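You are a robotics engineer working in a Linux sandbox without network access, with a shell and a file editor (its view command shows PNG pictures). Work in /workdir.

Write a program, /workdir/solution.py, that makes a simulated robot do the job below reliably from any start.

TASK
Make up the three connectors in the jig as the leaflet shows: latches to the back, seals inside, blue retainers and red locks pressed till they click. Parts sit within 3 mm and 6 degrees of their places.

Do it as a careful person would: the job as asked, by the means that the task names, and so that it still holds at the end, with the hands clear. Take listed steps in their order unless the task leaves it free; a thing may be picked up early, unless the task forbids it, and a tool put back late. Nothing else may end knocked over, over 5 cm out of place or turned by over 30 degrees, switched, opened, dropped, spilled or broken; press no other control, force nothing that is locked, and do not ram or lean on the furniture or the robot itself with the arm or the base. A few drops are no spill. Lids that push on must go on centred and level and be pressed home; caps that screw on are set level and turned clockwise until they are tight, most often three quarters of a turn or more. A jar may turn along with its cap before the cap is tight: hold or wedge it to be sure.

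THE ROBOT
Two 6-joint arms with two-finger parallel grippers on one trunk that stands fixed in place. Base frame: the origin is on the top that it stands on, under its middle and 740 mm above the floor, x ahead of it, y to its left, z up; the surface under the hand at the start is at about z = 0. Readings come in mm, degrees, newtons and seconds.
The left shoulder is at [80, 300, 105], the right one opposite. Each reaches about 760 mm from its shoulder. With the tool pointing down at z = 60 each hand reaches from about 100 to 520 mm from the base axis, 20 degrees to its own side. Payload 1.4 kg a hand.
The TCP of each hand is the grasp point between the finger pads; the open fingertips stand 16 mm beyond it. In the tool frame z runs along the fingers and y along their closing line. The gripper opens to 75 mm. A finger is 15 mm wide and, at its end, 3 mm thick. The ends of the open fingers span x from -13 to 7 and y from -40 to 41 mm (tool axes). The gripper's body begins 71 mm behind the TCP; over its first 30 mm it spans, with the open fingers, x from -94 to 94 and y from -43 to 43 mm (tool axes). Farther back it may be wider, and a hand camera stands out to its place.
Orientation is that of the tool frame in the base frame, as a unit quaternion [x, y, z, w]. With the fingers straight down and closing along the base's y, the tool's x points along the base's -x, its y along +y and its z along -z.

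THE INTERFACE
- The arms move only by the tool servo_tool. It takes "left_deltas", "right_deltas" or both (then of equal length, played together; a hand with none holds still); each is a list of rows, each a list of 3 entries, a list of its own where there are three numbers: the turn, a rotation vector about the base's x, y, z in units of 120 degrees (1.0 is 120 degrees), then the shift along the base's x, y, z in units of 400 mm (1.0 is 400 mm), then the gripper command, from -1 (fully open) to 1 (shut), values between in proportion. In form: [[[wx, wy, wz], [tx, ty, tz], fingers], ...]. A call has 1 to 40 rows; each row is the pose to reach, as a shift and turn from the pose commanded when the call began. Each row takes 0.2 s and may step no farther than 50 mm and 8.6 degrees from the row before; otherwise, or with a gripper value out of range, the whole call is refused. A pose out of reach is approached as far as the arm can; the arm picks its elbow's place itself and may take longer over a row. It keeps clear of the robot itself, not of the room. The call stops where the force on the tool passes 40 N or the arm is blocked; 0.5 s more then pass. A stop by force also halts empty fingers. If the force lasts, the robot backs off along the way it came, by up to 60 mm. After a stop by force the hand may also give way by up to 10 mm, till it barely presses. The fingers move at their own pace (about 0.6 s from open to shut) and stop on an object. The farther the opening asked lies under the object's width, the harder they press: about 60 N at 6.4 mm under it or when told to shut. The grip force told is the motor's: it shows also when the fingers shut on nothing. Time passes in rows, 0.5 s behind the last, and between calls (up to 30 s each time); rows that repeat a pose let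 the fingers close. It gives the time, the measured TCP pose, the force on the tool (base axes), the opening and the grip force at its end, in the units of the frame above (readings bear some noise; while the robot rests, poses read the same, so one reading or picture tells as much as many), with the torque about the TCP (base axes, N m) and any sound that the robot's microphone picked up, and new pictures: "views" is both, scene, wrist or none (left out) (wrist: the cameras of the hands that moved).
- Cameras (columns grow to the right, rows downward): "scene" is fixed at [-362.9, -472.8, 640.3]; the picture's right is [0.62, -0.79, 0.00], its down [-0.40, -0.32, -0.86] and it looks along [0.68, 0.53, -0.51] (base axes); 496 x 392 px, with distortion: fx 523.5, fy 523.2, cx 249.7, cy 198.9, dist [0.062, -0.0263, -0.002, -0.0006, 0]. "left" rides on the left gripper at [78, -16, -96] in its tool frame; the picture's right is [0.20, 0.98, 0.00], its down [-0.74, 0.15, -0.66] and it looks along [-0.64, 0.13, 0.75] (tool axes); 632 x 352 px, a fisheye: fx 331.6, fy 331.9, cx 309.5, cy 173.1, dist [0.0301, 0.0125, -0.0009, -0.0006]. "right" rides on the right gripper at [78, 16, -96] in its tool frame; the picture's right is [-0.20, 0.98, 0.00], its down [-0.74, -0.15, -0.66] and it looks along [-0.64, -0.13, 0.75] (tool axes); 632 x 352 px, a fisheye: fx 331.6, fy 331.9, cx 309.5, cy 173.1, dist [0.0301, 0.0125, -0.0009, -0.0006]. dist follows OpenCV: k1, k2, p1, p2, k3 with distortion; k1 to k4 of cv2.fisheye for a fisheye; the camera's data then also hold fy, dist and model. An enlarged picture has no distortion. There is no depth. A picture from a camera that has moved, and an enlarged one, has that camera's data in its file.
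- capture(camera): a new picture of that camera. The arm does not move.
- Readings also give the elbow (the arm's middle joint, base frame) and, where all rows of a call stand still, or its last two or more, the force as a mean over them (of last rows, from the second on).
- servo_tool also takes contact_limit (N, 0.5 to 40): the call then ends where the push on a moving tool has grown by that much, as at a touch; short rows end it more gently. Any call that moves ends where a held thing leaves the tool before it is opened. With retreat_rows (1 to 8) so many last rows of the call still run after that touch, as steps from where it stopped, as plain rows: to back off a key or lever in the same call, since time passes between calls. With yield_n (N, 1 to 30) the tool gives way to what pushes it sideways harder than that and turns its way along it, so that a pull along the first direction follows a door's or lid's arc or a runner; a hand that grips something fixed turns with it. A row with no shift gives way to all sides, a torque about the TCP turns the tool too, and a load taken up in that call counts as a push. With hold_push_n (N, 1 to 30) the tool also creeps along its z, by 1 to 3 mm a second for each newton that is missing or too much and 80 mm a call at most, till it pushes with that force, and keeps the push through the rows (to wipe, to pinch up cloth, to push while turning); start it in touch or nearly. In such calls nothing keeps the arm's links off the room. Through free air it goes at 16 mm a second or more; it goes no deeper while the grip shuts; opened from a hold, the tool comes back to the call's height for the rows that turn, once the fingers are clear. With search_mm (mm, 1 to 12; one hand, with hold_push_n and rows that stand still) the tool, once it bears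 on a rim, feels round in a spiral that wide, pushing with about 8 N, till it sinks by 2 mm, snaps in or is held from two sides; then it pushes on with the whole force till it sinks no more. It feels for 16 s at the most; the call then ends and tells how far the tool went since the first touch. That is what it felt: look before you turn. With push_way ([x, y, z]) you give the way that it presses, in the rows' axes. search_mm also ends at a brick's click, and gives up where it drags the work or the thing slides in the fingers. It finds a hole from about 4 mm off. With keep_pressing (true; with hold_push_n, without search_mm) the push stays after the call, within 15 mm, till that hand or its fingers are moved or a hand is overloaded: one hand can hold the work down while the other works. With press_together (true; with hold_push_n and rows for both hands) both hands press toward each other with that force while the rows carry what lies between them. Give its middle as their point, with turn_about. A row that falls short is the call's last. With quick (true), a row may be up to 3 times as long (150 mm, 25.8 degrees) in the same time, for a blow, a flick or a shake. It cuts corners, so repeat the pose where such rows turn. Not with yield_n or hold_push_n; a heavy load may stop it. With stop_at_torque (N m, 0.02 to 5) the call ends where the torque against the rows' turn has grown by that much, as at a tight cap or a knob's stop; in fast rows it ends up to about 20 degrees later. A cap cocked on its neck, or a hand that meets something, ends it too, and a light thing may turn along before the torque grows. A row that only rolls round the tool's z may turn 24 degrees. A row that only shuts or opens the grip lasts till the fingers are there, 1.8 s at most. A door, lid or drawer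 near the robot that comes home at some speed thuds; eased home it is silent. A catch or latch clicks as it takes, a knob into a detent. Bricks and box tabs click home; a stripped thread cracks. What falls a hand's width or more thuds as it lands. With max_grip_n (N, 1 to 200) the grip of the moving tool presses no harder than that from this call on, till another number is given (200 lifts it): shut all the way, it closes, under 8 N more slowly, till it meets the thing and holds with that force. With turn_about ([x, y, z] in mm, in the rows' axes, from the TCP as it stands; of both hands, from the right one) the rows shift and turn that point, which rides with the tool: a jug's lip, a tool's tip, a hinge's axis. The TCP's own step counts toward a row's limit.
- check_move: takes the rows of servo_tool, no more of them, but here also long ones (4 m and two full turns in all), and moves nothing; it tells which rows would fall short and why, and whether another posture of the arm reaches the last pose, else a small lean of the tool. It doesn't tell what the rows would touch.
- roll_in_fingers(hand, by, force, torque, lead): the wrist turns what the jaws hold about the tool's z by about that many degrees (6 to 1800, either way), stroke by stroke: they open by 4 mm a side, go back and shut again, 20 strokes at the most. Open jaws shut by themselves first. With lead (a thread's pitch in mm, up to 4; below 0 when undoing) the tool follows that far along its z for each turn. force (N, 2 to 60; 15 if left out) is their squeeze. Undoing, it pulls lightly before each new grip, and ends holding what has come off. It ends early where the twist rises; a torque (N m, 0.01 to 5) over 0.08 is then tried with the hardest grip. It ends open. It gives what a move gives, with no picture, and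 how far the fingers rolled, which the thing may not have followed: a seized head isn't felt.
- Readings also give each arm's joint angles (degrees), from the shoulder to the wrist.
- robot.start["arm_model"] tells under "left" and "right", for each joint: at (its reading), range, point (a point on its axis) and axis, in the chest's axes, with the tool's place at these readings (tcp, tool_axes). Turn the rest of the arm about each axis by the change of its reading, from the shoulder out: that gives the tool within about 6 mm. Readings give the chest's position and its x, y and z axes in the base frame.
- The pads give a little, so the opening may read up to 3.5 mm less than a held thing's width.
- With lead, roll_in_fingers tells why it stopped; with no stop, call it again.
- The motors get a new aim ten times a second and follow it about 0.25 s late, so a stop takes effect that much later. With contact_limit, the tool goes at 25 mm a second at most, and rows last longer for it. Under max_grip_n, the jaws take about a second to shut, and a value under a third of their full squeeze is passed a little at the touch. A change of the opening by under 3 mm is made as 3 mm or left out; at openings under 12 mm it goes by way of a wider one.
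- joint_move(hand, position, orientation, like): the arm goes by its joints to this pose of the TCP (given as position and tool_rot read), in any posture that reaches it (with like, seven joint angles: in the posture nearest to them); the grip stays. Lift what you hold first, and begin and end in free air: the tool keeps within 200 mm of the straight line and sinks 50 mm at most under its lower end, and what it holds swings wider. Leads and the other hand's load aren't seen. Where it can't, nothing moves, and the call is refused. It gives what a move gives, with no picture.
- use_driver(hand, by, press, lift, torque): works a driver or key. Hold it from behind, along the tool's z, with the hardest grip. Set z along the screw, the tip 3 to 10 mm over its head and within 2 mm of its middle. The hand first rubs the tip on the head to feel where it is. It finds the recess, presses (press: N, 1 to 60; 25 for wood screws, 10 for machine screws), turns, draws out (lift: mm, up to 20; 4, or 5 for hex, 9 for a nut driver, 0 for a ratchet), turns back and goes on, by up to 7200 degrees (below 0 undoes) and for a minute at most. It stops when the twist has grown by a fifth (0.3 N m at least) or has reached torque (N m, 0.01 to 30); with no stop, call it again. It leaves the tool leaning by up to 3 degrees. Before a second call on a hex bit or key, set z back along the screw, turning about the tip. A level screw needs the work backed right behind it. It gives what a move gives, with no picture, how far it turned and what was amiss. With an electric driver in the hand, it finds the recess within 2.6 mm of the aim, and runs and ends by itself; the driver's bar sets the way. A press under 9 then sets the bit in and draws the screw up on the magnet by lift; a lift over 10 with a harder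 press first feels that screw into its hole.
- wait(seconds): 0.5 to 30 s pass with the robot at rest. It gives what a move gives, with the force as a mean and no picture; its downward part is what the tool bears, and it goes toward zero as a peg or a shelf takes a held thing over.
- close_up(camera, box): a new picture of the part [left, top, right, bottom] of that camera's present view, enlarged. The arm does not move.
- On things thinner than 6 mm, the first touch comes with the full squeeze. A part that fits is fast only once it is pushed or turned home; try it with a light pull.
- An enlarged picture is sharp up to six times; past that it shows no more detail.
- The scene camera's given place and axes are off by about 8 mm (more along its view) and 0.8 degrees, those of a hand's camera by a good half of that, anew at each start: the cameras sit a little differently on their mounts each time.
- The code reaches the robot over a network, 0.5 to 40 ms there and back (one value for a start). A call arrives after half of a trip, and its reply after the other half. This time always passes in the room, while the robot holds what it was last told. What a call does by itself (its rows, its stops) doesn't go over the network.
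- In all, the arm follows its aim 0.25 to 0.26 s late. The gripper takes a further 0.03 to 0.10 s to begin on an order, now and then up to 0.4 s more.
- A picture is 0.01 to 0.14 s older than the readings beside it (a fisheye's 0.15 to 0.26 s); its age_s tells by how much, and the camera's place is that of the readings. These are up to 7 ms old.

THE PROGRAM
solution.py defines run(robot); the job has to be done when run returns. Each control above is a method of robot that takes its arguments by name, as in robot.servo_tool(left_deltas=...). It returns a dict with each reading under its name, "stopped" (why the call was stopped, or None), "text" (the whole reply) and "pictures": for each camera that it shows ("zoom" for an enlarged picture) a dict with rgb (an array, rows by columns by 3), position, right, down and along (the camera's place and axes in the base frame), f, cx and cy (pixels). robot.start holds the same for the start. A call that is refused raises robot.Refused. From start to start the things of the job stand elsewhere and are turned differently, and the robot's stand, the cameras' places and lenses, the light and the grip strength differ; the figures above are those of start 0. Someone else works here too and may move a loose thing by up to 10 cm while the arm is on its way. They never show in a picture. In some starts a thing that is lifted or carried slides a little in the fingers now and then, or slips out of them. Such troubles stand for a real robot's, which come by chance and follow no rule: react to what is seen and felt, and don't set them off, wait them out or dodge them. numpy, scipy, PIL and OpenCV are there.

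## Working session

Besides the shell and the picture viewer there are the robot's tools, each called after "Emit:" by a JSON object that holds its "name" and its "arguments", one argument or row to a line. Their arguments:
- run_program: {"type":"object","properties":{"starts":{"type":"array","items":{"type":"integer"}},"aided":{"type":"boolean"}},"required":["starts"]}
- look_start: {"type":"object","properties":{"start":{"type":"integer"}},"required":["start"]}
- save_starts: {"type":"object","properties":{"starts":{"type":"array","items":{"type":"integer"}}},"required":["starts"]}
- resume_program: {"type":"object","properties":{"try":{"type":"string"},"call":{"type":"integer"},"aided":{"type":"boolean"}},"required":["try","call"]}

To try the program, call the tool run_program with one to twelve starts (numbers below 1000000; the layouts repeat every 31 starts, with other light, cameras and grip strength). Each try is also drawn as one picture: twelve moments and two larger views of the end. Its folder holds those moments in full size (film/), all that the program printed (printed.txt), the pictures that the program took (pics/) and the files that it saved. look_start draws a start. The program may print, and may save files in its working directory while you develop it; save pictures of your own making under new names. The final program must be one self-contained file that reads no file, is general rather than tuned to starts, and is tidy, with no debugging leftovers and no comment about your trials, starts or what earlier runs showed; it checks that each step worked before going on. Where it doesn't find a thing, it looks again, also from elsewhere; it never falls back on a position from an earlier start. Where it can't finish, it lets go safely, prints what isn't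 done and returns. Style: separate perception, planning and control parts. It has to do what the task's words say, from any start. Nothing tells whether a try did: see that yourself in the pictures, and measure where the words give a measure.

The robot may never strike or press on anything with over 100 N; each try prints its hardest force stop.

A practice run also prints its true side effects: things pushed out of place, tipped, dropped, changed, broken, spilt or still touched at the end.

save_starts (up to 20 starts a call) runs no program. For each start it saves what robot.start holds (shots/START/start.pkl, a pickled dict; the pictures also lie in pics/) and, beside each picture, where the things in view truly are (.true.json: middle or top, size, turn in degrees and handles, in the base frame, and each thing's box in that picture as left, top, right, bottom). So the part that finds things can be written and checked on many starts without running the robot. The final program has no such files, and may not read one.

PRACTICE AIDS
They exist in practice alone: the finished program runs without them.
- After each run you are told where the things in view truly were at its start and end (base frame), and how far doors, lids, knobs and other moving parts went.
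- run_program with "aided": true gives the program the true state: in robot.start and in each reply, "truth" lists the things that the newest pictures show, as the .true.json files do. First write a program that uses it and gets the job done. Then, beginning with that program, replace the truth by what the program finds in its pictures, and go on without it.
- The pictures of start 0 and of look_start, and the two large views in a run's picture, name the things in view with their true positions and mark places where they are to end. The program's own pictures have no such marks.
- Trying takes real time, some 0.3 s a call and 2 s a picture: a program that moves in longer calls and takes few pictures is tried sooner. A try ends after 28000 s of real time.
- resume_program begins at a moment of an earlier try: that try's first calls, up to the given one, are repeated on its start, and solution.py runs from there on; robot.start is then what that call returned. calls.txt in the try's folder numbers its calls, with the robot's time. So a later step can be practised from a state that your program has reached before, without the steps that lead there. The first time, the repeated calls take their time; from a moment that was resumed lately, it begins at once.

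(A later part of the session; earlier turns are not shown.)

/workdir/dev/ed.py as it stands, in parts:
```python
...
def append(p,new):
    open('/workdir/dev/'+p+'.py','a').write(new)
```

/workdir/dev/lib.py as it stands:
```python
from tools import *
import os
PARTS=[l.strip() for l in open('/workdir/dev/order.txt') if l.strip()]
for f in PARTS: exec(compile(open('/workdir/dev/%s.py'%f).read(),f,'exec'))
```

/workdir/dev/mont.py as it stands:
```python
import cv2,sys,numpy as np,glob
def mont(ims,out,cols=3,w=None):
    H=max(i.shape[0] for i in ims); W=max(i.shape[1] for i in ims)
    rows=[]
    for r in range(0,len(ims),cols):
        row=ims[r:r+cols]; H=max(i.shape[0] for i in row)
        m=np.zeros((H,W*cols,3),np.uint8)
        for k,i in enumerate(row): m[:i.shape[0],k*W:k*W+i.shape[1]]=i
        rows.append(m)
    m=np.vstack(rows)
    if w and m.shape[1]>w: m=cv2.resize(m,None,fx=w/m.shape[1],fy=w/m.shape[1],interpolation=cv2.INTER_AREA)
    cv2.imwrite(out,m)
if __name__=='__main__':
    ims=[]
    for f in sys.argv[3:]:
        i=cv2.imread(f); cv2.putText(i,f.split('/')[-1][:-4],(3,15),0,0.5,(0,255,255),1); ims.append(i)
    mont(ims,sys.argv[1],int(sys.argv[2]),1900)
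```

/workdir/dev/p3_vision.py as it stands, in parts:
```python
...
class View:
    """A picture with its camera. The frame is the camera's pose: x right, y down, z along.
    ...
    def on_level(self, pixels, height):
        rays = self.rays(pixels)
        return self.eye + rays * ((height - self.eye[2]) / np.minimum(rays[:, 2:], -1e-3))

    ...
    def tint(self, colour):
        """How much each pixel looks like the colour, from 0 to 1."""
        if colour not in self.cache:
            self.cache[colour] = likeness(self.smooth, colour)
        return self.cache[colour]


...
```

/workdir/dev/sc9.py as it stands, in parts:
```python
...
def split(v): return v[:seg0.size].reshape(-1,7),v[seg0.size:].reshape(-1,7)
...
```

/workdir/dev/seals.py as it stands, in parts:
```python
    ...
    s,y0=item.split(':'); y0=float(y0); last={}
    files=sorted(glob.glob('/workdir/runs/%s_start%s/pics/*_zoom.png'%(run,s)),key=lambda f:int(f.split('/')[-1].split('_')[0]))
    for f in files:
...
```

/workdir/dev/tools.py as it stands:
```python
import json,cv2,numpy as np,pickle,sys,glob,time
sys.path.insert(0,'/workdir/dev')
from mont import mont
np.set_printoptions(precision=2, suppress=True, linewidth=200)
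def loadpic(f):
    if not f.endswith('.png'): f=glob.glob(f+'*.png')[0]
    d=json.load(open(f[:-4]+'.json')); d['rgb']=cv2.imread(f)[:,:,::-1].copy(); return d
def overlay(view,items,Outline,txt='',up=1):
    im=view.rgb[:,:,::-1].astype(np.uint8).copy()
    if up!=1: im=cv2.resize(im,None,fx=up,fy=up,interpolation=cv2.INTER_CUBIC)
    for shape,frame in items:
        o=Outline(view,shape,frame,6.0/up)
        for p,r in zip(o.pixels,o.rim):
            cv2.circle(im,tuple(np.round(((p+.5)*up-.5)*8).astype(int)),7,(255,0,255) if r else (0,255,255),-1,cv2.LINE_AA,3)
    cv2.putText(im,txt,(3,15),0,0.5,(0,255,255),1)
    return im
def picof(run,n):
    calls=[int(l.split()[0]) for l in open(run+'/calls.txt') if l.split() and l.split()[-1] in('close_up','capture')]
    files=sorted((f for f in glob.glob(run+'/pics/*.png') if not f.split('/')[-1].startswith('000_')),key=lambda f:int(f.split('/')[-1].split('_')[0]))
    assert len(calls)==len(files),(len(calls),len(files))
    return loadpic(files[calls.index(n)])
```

View /workdir/tmp/m.png

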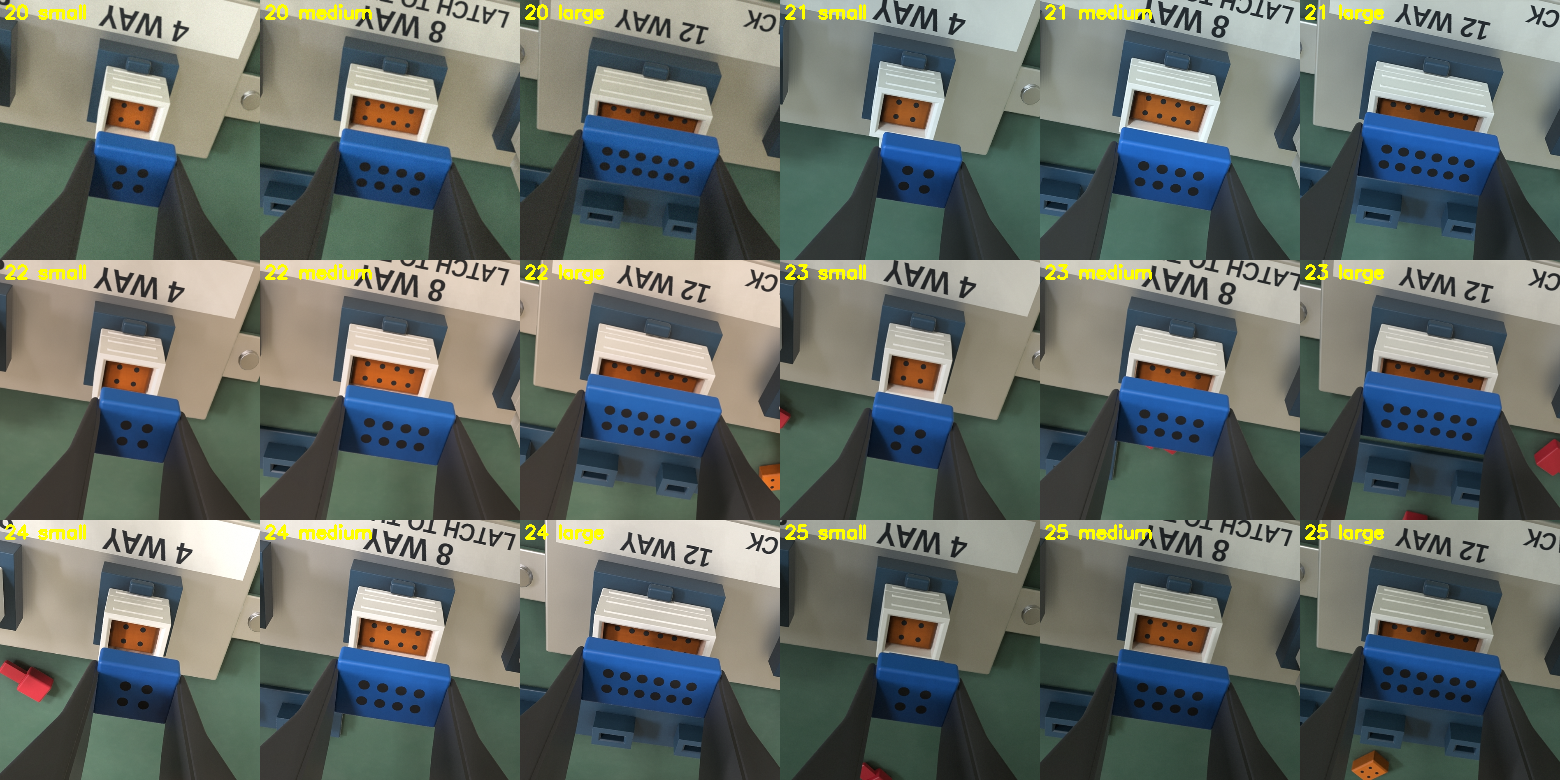

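Emit:
{"name": "run_program", "arguments": {
  "starts": [26,27,28,29,30]
}}

```text
start 26: the program ran to its end; ended at 892 s after 653 calls; force stops 0; side effects: none; picture: runs/044_start26/film.png
truly, at the start (base frame, mm): small connector housing middle [221.0, 398.0, 18.0], turned -112.0 degrees; small wire seal middle [143.0, 575.0, 5.0], turned 165.0 degrees; medium connector housing middle [322.0, 715.0, 18.0], turned 138.0 degrees; medium wire seal middle [274.0, 148.0, 5.0], turned -16.0 degrees; large connector housing middle [69.0, 468.0, 18.0], turned 154.0 degrees; large wire seal middle [318.0, 607.0, 5.0], turned 6.0 degrees; small retainer middle [180.0, 82.0, 7.0], turned -5.0 degrees; medium retainer middle [120.0, 83.0, 7.0], turned -42.0 degrees; medium latch lock middle [398.0, 533.0, 5.0], turned -147.0 degrees; large retainer middle [159.0, 470.0, 7.0], turned -149.0 degrees; large latch lock middle [255.0, 31.0, 5.0], turned -100.0 degrees; brake hub middle [371.0, -312.0, 9.0], turned -180.0 degrees; leaflet middle [529.0, 274.0, 133.0], turned -104.0 degrees; yellow wire reel middle [315.0, -258.0, 23.0], turned 180.0 degrees; brake hub middle [371.0, -385.0, 9.0], turned -180.0 degrees; wire guide middle [368.0, -458.0, 30.0], turned -90.0 degrees
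truly, at the end (base frame, mm): small connector housing middle [282.0, 430.0, 31.0], turned -90.0 degrees; medium wire seal middle [275.0, 356.0, 38.0], turned -89.0 degrees; large connector housing middle [282.0, 270.0, 31.0], turned -90.0 degrees; small retainer middle [275.0, 430.0, 50.0], turned 90.0 degrees; small latch lock middle [293.0, 430.0, 50.0], turned 89.0 degrees; medium retainer middle [275.0, 355.0, 50.0], turned -90.0 degrees; medium latch lock middle [293.0, 355.0, 50.0], turned 91.0 degrees; large retainer middle [275.0, 270.0, 50.0], turned 90.0 degrees; large latch lock middle [293.0, 270.0, 50.0], turned 90.0 degrees; white wire reel middle [226.0, -264.0, 23.0], turned -180.0 degrees; yellow wire reel middle [315.0, -258.0, 23.0], turned 180.0 degrees; wire guide middle [368.0, -458.0, 30.0], turned -90.0 degrees; brake hub middle [371.0, -385.0, 9.0], turned -180.0 degrees; brake hub middle [371.0, -312.0, 9.0], turned -180.0 degrees; blue wire reel middle [226.0, -175.0, 23.0], turned -180.0 degrees; wire guide middle [368.0, -510.0, 30.0], turned -90.0 degrees
All three connectors are made up.

start 27: the program ran to its end; ended at 1101 s after 872 calls; force stops 0; side effects: none; picture: runs/044_start27/film.png
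truly, at the start (base frame, mm): small connector housing middle [299.0, 464.0, 18.0], turned 67.0 degrees; small wire seal middle [179.0, 79.0, 5.0], turned 162.0 degrees; medium connector housing middle [422.0, 420.0, 18.0], turned 20.0 degrees; medium wire seal middle [325.0, 117.0, 5.0], turned -65.0 degrees; large connector housing middle [380.0, 298.0, 18.0], turned 49.0 degrees; large wire seal middle [145.0, 148.0, 5.0], turned 77.0 degrees; small retainer middle [112.0, -30.0, 7.0], turned -172.0 degrees; small latch lock middle [325.0, 221.0, 5.0], turned -89.0 degrees; medium retainer middle [410.0, 184.0, 7.0], turned -129.0 degrees; medium latch lock middle [268.0, 342.0, 5.0], turned 20.0 degrees; large retainer middle [88.0, 171.0, 7.0], turned -83.0 degrees; large latch lock middle [318.0, -143.0, 5.0], turned 66.0 degrees; brake hub middle [308.0, -375.0, 9.0], turned -180.0 degrees; yellow wire reel middle [315.0, -458.0, 23.0], turned 180.0 degrees; blue wire reel middle [226.0, -375.0, 23.0], turned -180.0 degrees; leaflet middle [572.0, 158.0, 133.0], turned -85.0 degrees
truly, at the end (base frame, mm): small connector housing middle [282.0, 230.0, 31.0], turned -90.0 degrees; small wire seal middle [275.0, 230.0, 38.0], turned -90.0 degrees; medium connector housing middle [282.0, 155.0, 31.0], turned -90.0 degrees; large connector housing middle [282.0, 70.0, 31.0], turned -90.0 degrees; small retainer middle [275.0, 230.0, 50.0], turned -90.0 degrees; small latch lock middle [293.0, 230.0, 50.0], turned 89.0 degrees; medium retainer middle [275.0, 155.0, 50.0], turned -90.0 degrees; medium latch lock middle [293.0, 155.0, 50.0], turned 91.0 degrees; large retainer middle [275.0, 70.0, 50.0], turned 91.0 degrees; large latch lock middle [293.0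, 70.0, 50.0], turned 92.0 degrees; blue wire reel middle [226.0, -375.0, 23.0], turned -180.0 degrees; white wire reel middle [226.0, -464.0, 23.0], turned -180.0 degrees; brake hub middle [308.0, -375.0, 9.0], turned -180.0 degrees; yellow wire reel middle [315.0, -458.0, 23.0], turned 180.0 degrees; brake hub middle [371.0, -512.0, 9.0], turned -180.0 degrees; brake hub middle [371.0, -585.0, 9.0], turned -180.0 degrees
Trying again, as the large housing is no longer where it was.
Trying again, as a finger came down on something at the small lock.
All three connectors are made up.

start 28: the program ran to its end; ended at 1124 s after 830 calls; force stops 0; side effects: none; picture: runs/044_start28/film.png
truly, at the start (base frame, mm): small connector housing middle [452.0, 471.0, 18.0], turned 99.0 degrees; small wire seal middle [250.0, -73.0, 5.0], turned 15.0 degrees; medium connector housing middle [435.0, 412.0, 18.0], turned -170.0 degrees; medium wire seal middle [187.0, 114.0, 5.0], turned 146.0 degrees; large connector housing middle [147.0, 300.0, 18.0], turned -175.0 degrees; large wire seal middle [218.0, 367.0, 5.0], turned 147.0 degrees; small retainer middle [410.0, -110.0, 7.0], turned 92.0 degrees; small latch lock middle [208.0, 41.0, 5.0], turned -34.0 degrees; medium retainer middle [319.0, -144.0, 7.0], turned 71.0 degrees; medium latch lock middle [99.0, -58.0, 5.0], turned -78.0 degrees; large retainer middle [120.0, 117.0, 7.0], turned 64.0 degrees; large latch lock middle [162.0, -23.0, 5.0], turned -31.0 degrees; brake hub middle [308.0, -375.0, 9.0], turned -180.0 degrees; yellow wire reel middle [315.0, -458.0, 23.0], turned 180.0 degrees; blue wire reel middle [226.0, -375.0, 23.0], turned -180.0 degrees; brake hub middle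 [371.0, -512.0, 9.0], turned -180.0 degrees
truly, at the end (base frame, mm): small connector housing middle [282.0, 230.0, 31.0], turned -90.0 degrees; medium connector housing middle [282.0, 155.0, 31.0], turned -90.0 degrees; medium wire seal middle [275.0, 156.0, 38.0], turned 90.0 degrees; large connector housing middle [282.0, 70.0, 31.0], turned -90.0 degrees; small retainer middle [275.0, 230.0, 50.0], turned 90.0 degrees; small latch lock middle [293.0, 230.0, 50.0], turned 92.0 degrees; medium retainer middle [275.0, 155.0, 50.0], turned 90.0 degrees; medium latch lock middle [293.0, 155.0, 50.0], turned 90.0 degrees; large retainer middle [275.0, 70.0, 50.0], turned 90.0 degrees; large latch lock middle [293.0, 70.0, 50.0], turned 90.0 degrees; blue wire reel middle [226.0, -375.0, 23.0], turned -180.0 degrees; white wire reel middle [226.0, -464.0, 23.0], turned -180.0 degrees; brake hub middle [308.0, -375.0, 9.0], turned -180.0 degrees; yellow wire reel middle [315.0, -458.0, 23.0], turned 180.0 degrees; brake hub middle [371.0, -512.0, 9.0], turned -180.0 degrees; brake hub middle [371.0, -585.0, 9.0], turned -180.0 degrees
Trying again, as there is less room at the medium housing than it seemed.
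All three connectors are made up.

start 29: the program ran to its end; ended at 1020 s after 704 calls; force stops 0; side effects: none; picture: runs/044_start29/film.png
truly, at the start (base frame, mm): small connector housing middle [247.0, 265.0, 18.0], turned -44.0 degrees; small wire seal middle [405.0, 187.0, 5.0], turned -16.0 degrees; medium connector housing middle [278.0, 393.0, 18.0], turned 133.0 degrees; medium wire seal middle [156.0, -120.0, 5.0], turned -170.0 degrees; large connector housing middle [187.0, 293.0, 18.0], turned -46.0 degrees; large wire seal middle [401.0, 346.0, 5.0], turned -9.0 degrees; small retainer middle [55.0, 83.0, 7.0], turned 32.0 degrees; small latch lock middle [244.0, 77.0, 5.0], turned 133.0 degrees; medium retainer middle [127.0, 153.0, 7.0], turned -175.0 degrees; medium latch lock middle [369.0, 116.0, 5.0], turned 12.0 degrees; large retainer middle [-47.0, 64.0, 7.0], turned 25.0 degrees; large latch lock middle [70.0, -112.0, 5.0], turned -39.0 degrees; leaflet middle [468.0, -61.0, 133.0], turned -129.0 degrees
truly, at the end (base frame, mm): small connector housing middle [291.0, 175.0, 31.0], turned -135.0 degrees; small wire seal middle [286.0, 181.0, 38.0], turned -134.0 degrees; medium connector housing middle [239.0, 122.0, 31.0], turned -135.0 degrees; medium wire seal middle [234.0, 127.0, 38.0], turned -135.0 degrees; large connector housing middle [179.0, 62.0, 31.0], turned -135.0 degrees; small retainer middle [286.0, 180.0, 50.0], turned 45.0 degrees; medium retainer middle [234.0, 127.0, 50.0], turned -135.0 degrees; medium latch lock middle [247.0, 115.0, 50.0], turned 45.0 degrees; large retainer middle [174.0, 67.0, 50.0], turned 45.0 degrees; large latch lock middle [186.0, 55.0, 50.0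], turned 47.0 degrees; leaflet middle [-147.0, -631.0, 133.0], turned -135.0 degrees; leaflet middle [468.0, -61.0, 133.0], turned -129.0 degrees
All three connectors are made up.

start 30: the program ran to its end; ended at 847 s after 626 calls; force stops 0; side effects: none; picture: runs/044_start30/film.png
truly, at the start (base frame, mm): small connector housing middle [347.0, 596.0, 18.0], turned -166.0 degrees; small wire seal middle [167.0, 345.0, 5.0], turned -92.0 degrees; medium connector housing middle [407.0, 531.0, 18.0], turned -157.0 degrees; medium wire seal middle [331.0, 486.0, 5.0], turned 20.0 degrees; small retainer middle [142.0, 177.0, 7.0], turned 93.0 degrees; small latch lock middle [135.0, 112.0, 5.0], turned -119.0 degrees; medium retainer middle [173.0, 241.0, 7.0], turned -160.0 degrees; medium latch lock middle [187.0, 494.0, 5.0], turned -116.0 degrees; large retainer middle [250.0, -1.0, 7.0], turned -21.0 degrees; large latch lock middle [321.0, 336.0, 5.0], turned -178.0 degrees; yellow wire reel middle [315.0, -358.0, 23.0], turned 180.0 degrees; brake hub middle [308.0, -275.0, 9.0], turned -180.0 degrees; brake hub middle [371.0, -412.0, 9.0], turned -180.0 degrees; leaflet middle [540.0, 196.0, 133.0], turned -79.0 degrees; blue wire reel middle [226.0, -275.0, 23.0], turned -180.0 degrees; white wire reel middle [226.0, -364.0, 23.0], turned -180.0 degrees
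truly, at the end (base frame, mm): small connector housing middle [282.0, 330.0, 31.0], turned -90.0 degrees; small wire seal middle [275.0, 331.0, 38.0], turned -90.0 degrees; large connector housing middle [282.0, 170.0, 31.0], turned -90.0 degrees; small retainer middle [275.0, 330.0, 50.0], turned 90.0 degrees; small latch lock middle [293.0, 330.0, 50.0], turned 90.0 degrees; medium retainer middle [275.0, 255.0, 50.0], turned 91.0 degrees; medium latch lock middle [293.0, 255.0, 50.0], turned 91.0 degrees; large retainer middle [275.0, 170.0, 50.0], turned 90.0 degrees; large latch lock middle [293.0, 170.0, 50.0], turned 90.0 degrees; white wire reel middle [226.0, -364.0, 23.0], turned -180.0 degrees; blue wire reel middle [226.0, -275.0, 23.0], turned -180.0 degrees; yellow wire reel middle [315.0, -358.0, 23.0], turned 180.0 degrees; brake hub middle [308.0, -275.0, 9.0], turned -180.0 degrees; brake hub middle [371.0, -412.0, 9.0], turned -180.0 degrees; brake hub middle [371.0, -485.0, 9.0], turned -180.0 degrees; wire guide middle [368.0, -558.0, 30.0], turned -90.0 degrees
All three connectors are made up.
```

```bash
cd /workdir; cat > dev/strip.py <<'EOF'
from tools import *
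run,a,b=sys.argv[1],float(sys.argv[2]),float(sys.argv[3]); run='/workdir/runs/'+run; n=int(sys.argv[4]) if len(sys.argv)>4 else 40
rows=[l.split() for l in open(run+'/calls.txt')]; rows=[r for r in rows if r and r[-1] in('close_up','capture')]
files=sorted((f for f in glob.glob(run+'/pics/*.png') if not f.split('/')[-1].startswith('000_')),key=lambda f:int(f.split('/')[-1].split('_')[0]))
ims=[]
for r,f in zip(rows,files):
    if a<=float(r[1])<=b and 'zoom' in f:
        im=cv2.resize(cv2.imread(f),(200,200)); cv2.putText(im,'c%s t%s'%(r[0],r[1]),(3,14),0,0.5,(0,255,255),1); ims.append(im)
print(len(ims)); ims=ims[:n]
while len(ims)%8: ims.append(ims[0]*0)
cv2.imwrite('/workdir/tmp/m.png',np.vstack([np.hstack(ims[i:i+8]) for i in range(0,len(ims),8)]))
EOF
cd dev; python strip.py 043_start21 1085 1420 48
```

```text
45
```

View /workdir/tmp/m.png

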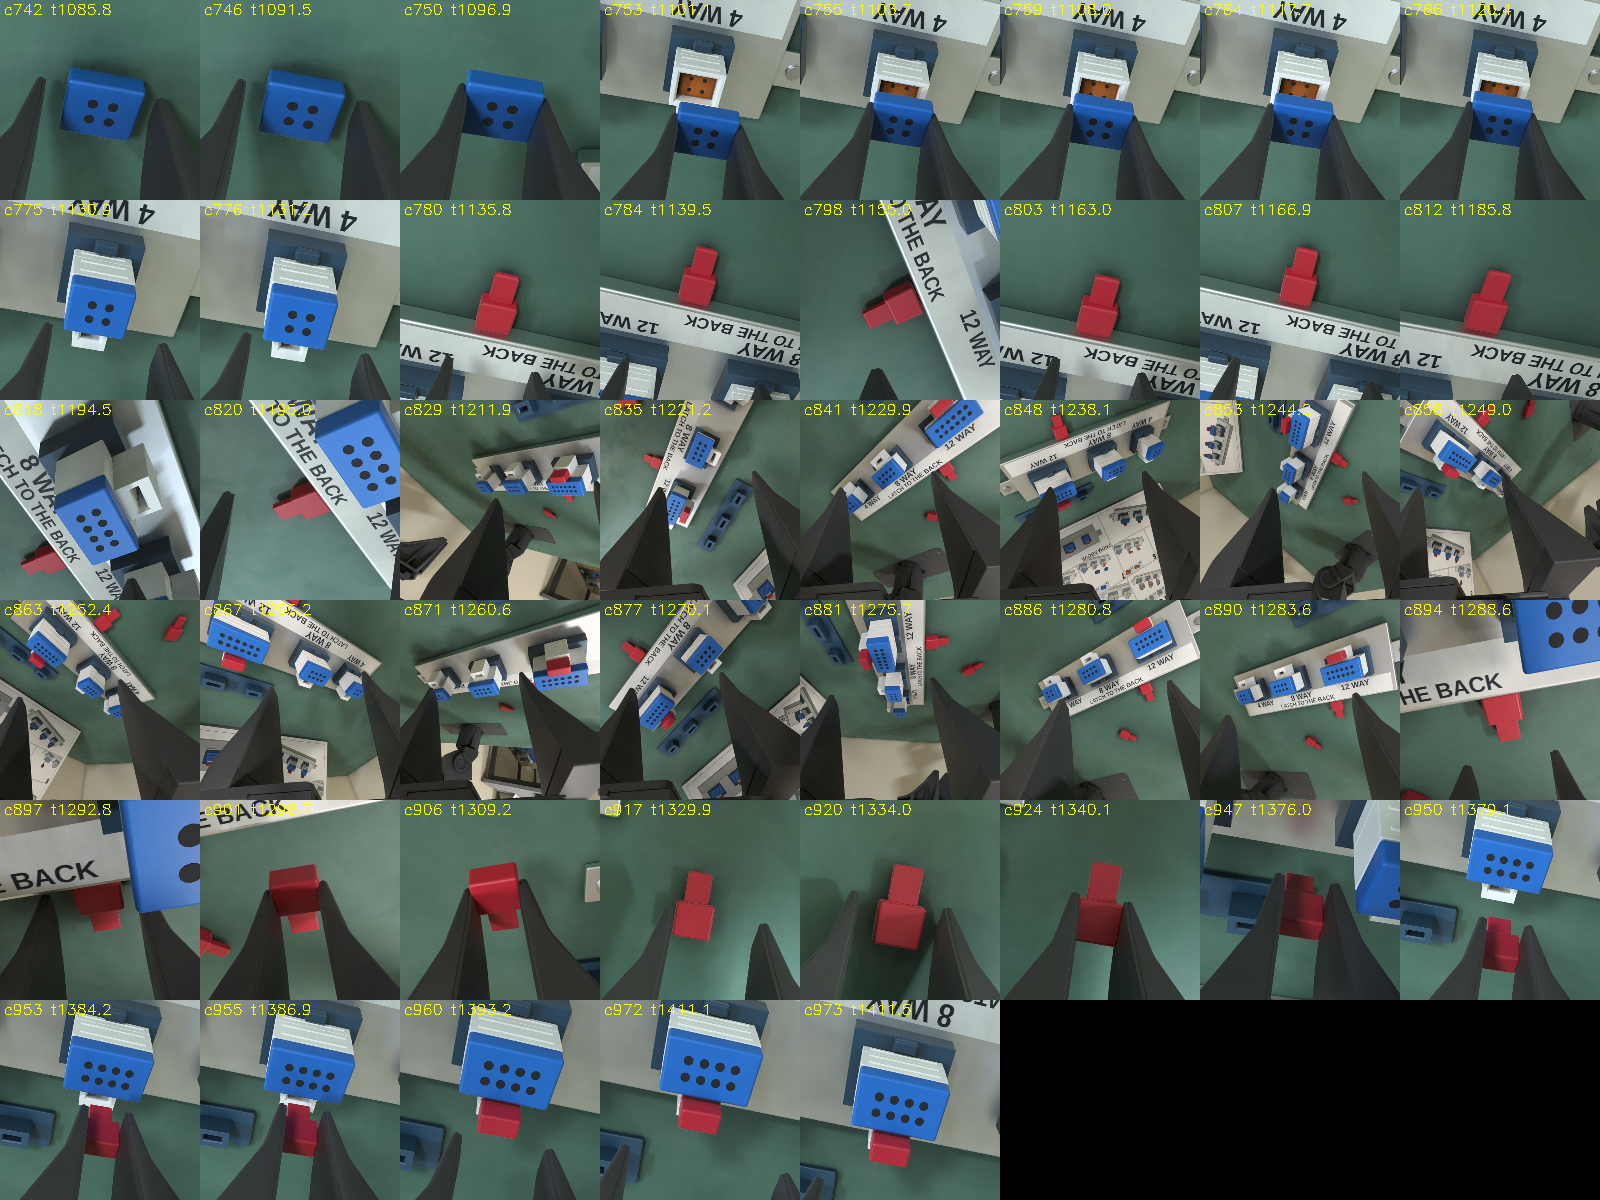

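```bash
cd /workdir; md5sum solution.py; cd dev; cat seals.py; echo ------; cat strip.py; ls ../runs | tail -15; ls ../runs/044_start29 ../runs/044_start29/film
```

```text
e96ab6b0c24731c3207b5d2fe8cbc6d5  solution.py
from lib import *
run=sys.argv[1]; ims=[]
for item in sys.argv[2:]:
    s,y0=item.split(':'); y0=float(y0); last={}
    files=sorted(glob.glob('/workdir/runs/%s_start%s/pics/*_zoom.png'%(run,s)),key=lambda f:int(f.split('/')[-1].split('_')[0]))
    for f in files:
        v=View(loadpic(f)); p=v.on_level(v.size/2,48)[0]
        for k,dy in enumerate((75,0,-85)):
            if abs(p[0]-277)<22 and abs(p[1]-y0-dy)<22:
                t=v.tint('orange')>0.5; h,w=t.shape
                if t[h//4:3*h//4,w//4:3*w//4].mean()>0.06: last[k]=f
    for k in range(3):
        im=cv2.resize(cv2.imread(last[k]),(260,260)) if k in last else np.zeros((260,260,3),np.uint8)
        cv2.putText(im,'%s %s'%(s,SIZES[k]),(4,18),0,0.6,(0,255,255),2); ims.append(im)
while len(ims)%6: ims.append(ims[0]*0)
cv2.imwrite('/workdir/tmp/m.png',np.vstack([np.hstack(ims[i:i+6]) for i in range(0,len(ims),6)]))
------
from tools import *
run,a,b=sys.argv[1],float(sys.argv[2]),float(sys.argv[3]); run='/workdir/runs/'+run; n=int(sys.argv[4]) if len(sys.argv)>4 else 40
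rows=[l.split() for l in open(run+'/calls.txt')]; rows=[r for r in rows if r and r[-1] in('close_up','capture')]
files=sorted((f for f in glob.glob(run+'/pics/*.png') if not f.split('/')[-1].startswith('000_')),key=lambda f:int(f.split('/')[-1].split('_')[0]))
ims=[]
for r,f in zip(rows,files):
    if a<=float(r[1])<=b and 'zoom' in f:
        im=cv2.resize(cv2.imread(f),(200,200)); cv2.putText(im,'c%s t%s'%(r[0],r[1]),(3,14),0,0.5,(0,255,255),1); ims.append(im)
print(len(ims)); ims=ims[:n]
while len(ims)%8: ims.append(ims[0]*0)
cv2.imwrite('/workdir/tmp/m.png',np.vstack([np.hstack(ims[i:i+8]) for i in range(0,len(ims),8)]))
042_start49
042_start50
042_start64
042_start67
043_start20
043_start21
043_start22
043_start23
043_start24
043_start25
044_start26
044_start27
044_start28
044_start29
044_start30
../runs/044_start29:
calls.txt
film
film.png
pics
printed.txt
solution.py

../runs/044_start29/film:
00_0s.png
01_42s.png
02_76s.png
03_123s.png
04_170s.png
05_238s.png
06_333s.png
07_462s.png
08_606s.png
09_748s.png
10_876s.png
11_1020s.png
```

```bash
cd /workdir; for s in 26 27 28 29 30; do echo "== $s"; cat runs/044_start$s/printed.txt; done; for s in 20 21 22 23 24 25; do echo "== $s"; cat runs/043_start$s/printed.txt; done
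```

```text
== 26
All three connectors are made up.
== 27
Trying again, as the large housing is no longer where it was.
Trying again, as a finger came down on something at the small lock.
All three connectors are made up.
== 28
Trying again, as there is less room at the medium housing than it seemed.
All three connectors are made up.
== 29
All three connectors are made up.
== 30
All three connectors are made up.
== 20
Trying again, as the medium seal is no longer where it was.
Trying again, as the medium retainer is no longer where it was.
All three connectors are made up.
== 21
Trying again, as the medium seal sits too deep between the fingers.
Trying again, as the medium retainer is no longer where it was.
Trying again, as the medium lock is no longer where it was.
Trying again, as the medium lock is no longer where it was.
Trying again, as the medium lock is no longer where it was.
All three connectors are made up.
== 22
All three connectors are made up.
== 23
Trying again, as the medium lock would not swing in the fingers.
All three connectors are made up.
== 24
Trying again, as no free way for the left arm.
All three connectors are made up.
== 25
Trying again, as the medium retainer is no longer where it was.
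Trying again, as there is less room at the medium retainer than it seemed.
All three connectors are made up.
```

```bash
cd /workdir/dev; python seals.py 044 26:355 27:155 28:155 30:255; cp ../tmp/m.png ../tmp/seals_26_30.png
```

```text
(no output)
```

View /workdir/runs/044_start29/film.png

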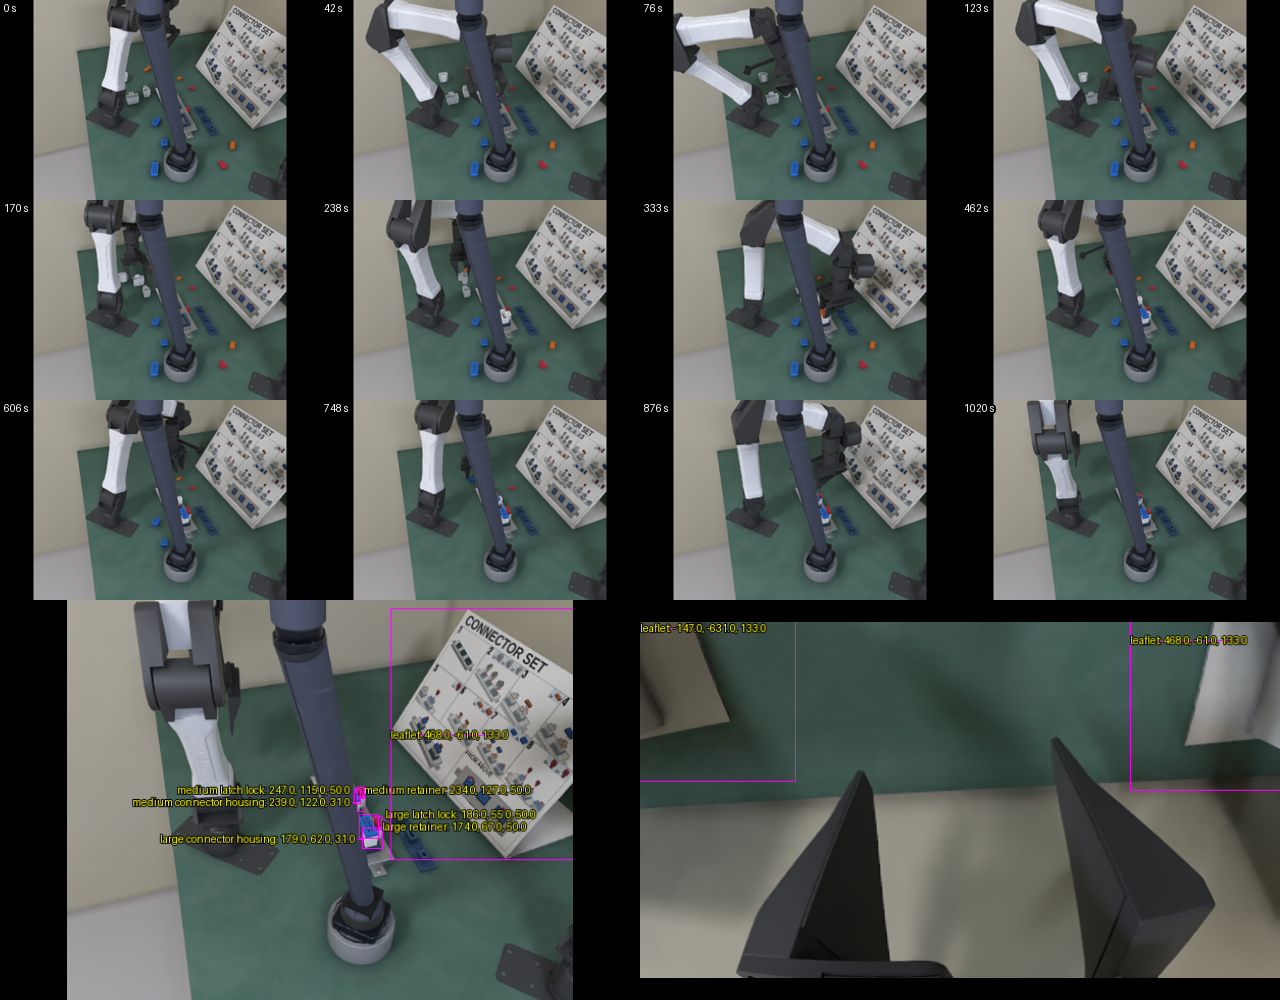

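View /workdir/tmp/seals_26_30.png

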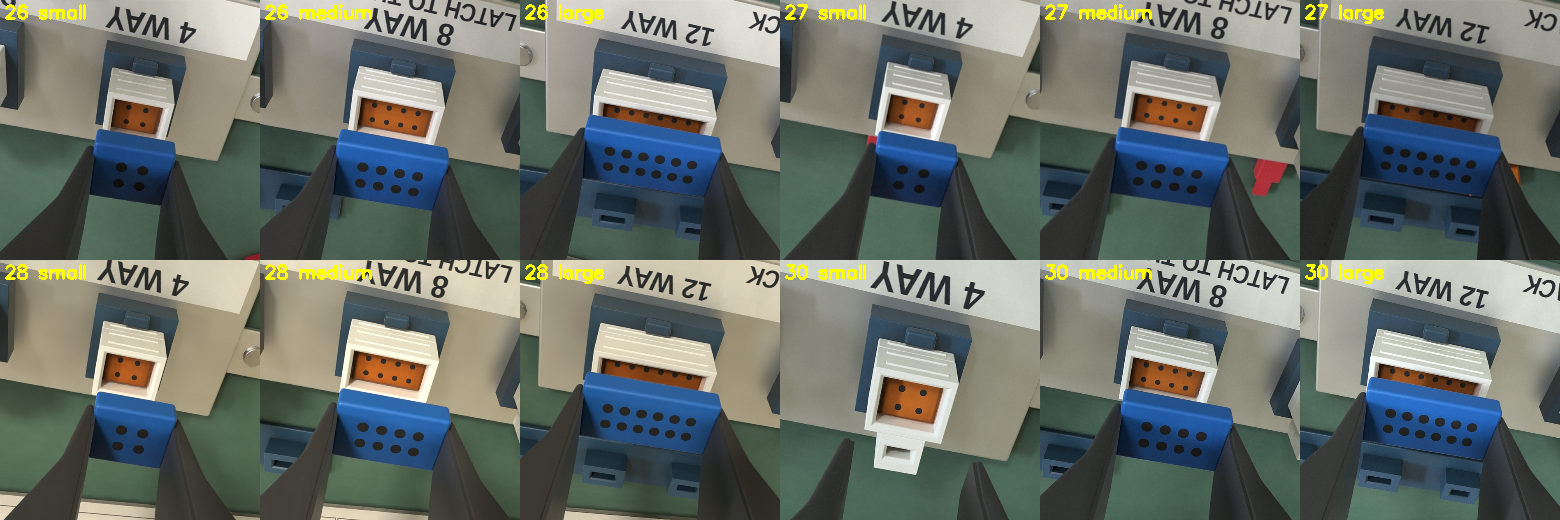

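```bash
cd /workdir/dev; tail -5 ../runs/044_start29/calls.txt; python strip.py 044_start29 930 1100 40; cp ../tmp/m.png ../tmp/end29.png
```

```text
700 1013.5 s servo_tool
701 1013.6 s close_up
702 1013.9 s check_move
703 1018.8 s servo_tool
704 1020.4 s servo_tool
12
```

View /workdir/tmp/end29.png

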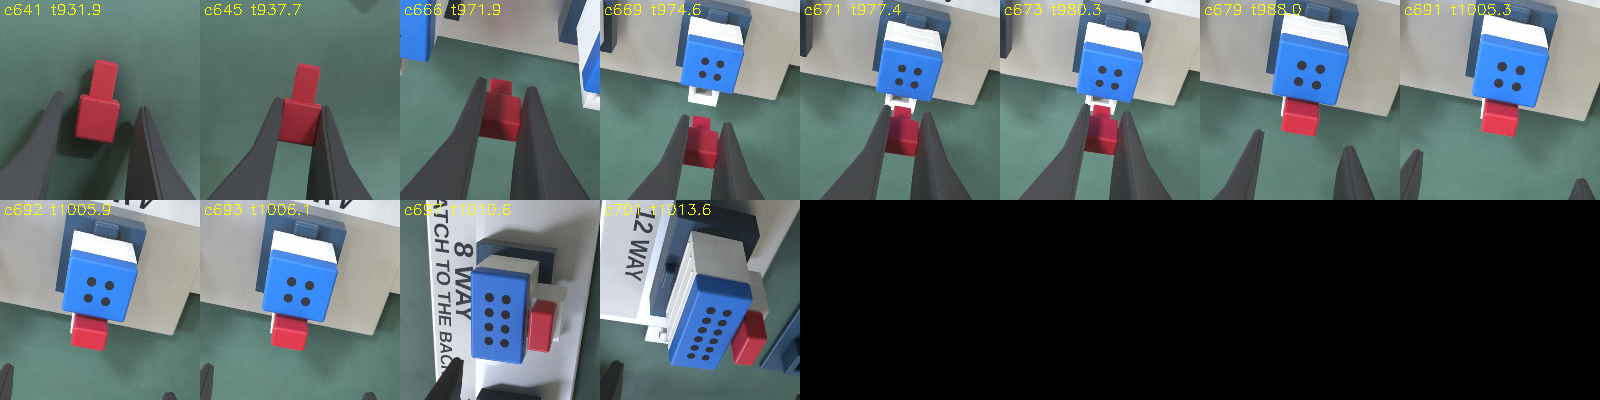

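```bash
cd /workdir/dev; cat > seals29.py <<'EOF'
from lib import *
files=sorted(glob.glob('/workdir/runs/044_start29/pics/*_zoom.png'),key=lambda f:int(f.split('/')[-1].split('_')[0]))
last={}
for f in files:
    v=View(loadpic(f)); p=v.on_level(v.size/2,48)[0]
    for k,c in enumerate(((286,180),(234,127),(174,67))):
        if abs(p[0]-c[0])<22 and abs(p[1]-c[1])<22:
            t=v.tint('orange')>0.5; h,w=t.shape
            if t[h//4:3*h//4,w//4:3*w//4].mean()>0.06: last[k]=f
ims=[cv2.resize(cv2.imread(last[k]),(360,360)) for k in range(3)]
print(last)
cv2.imwrite('/workdir/tmp/seals29.png',np.hstack(ims))
EOF
python seals29.py
```

```text
{2: '/workdir/runs/044_start29/pics/329_zoom.png', 1: '/workdir/runs/044_start29/pics/525_zoom.png', 0: '/workdir/runs/044_start29/pics/479_zoom.png'}
```

View /workdir/tmp/seals29.png

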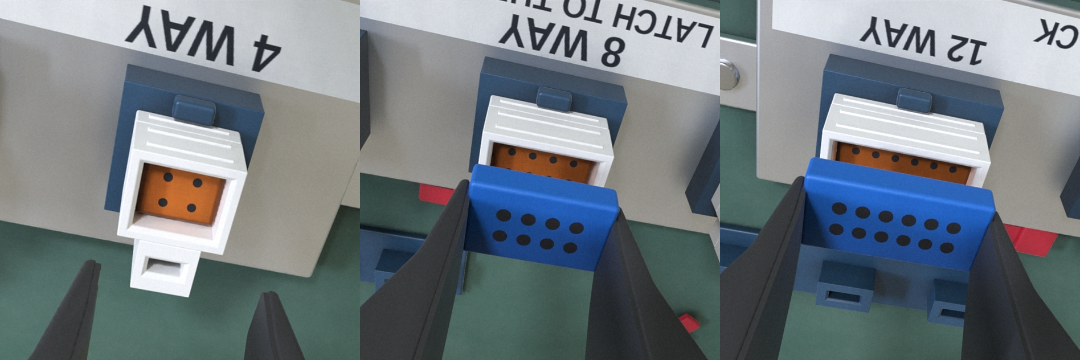

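```bash
cd /workdir; cmp solution.py runs/044_start29/solution.py && cmp solution.py runs/043_start20/solution.py && echo "same file as tried"; grep -nE "open\(|imread|imwrite|pickle|truth|\.json|np\.load|np\.save" solution.py; grep -niE "start [0-9]|trial|debug|earlier run" solution.py; grep -n "print(" solution.py; python -m py_compile solution.py && echo compiles
```

```text
same file as tried
2313:                print(f"Trying again, as {trouble}.")
2348:        print(f"Stopped, as {trouble}.")
2352:    print("\n".join(job.shortcomings()) or "All three connectors are made up.")
compiles
```

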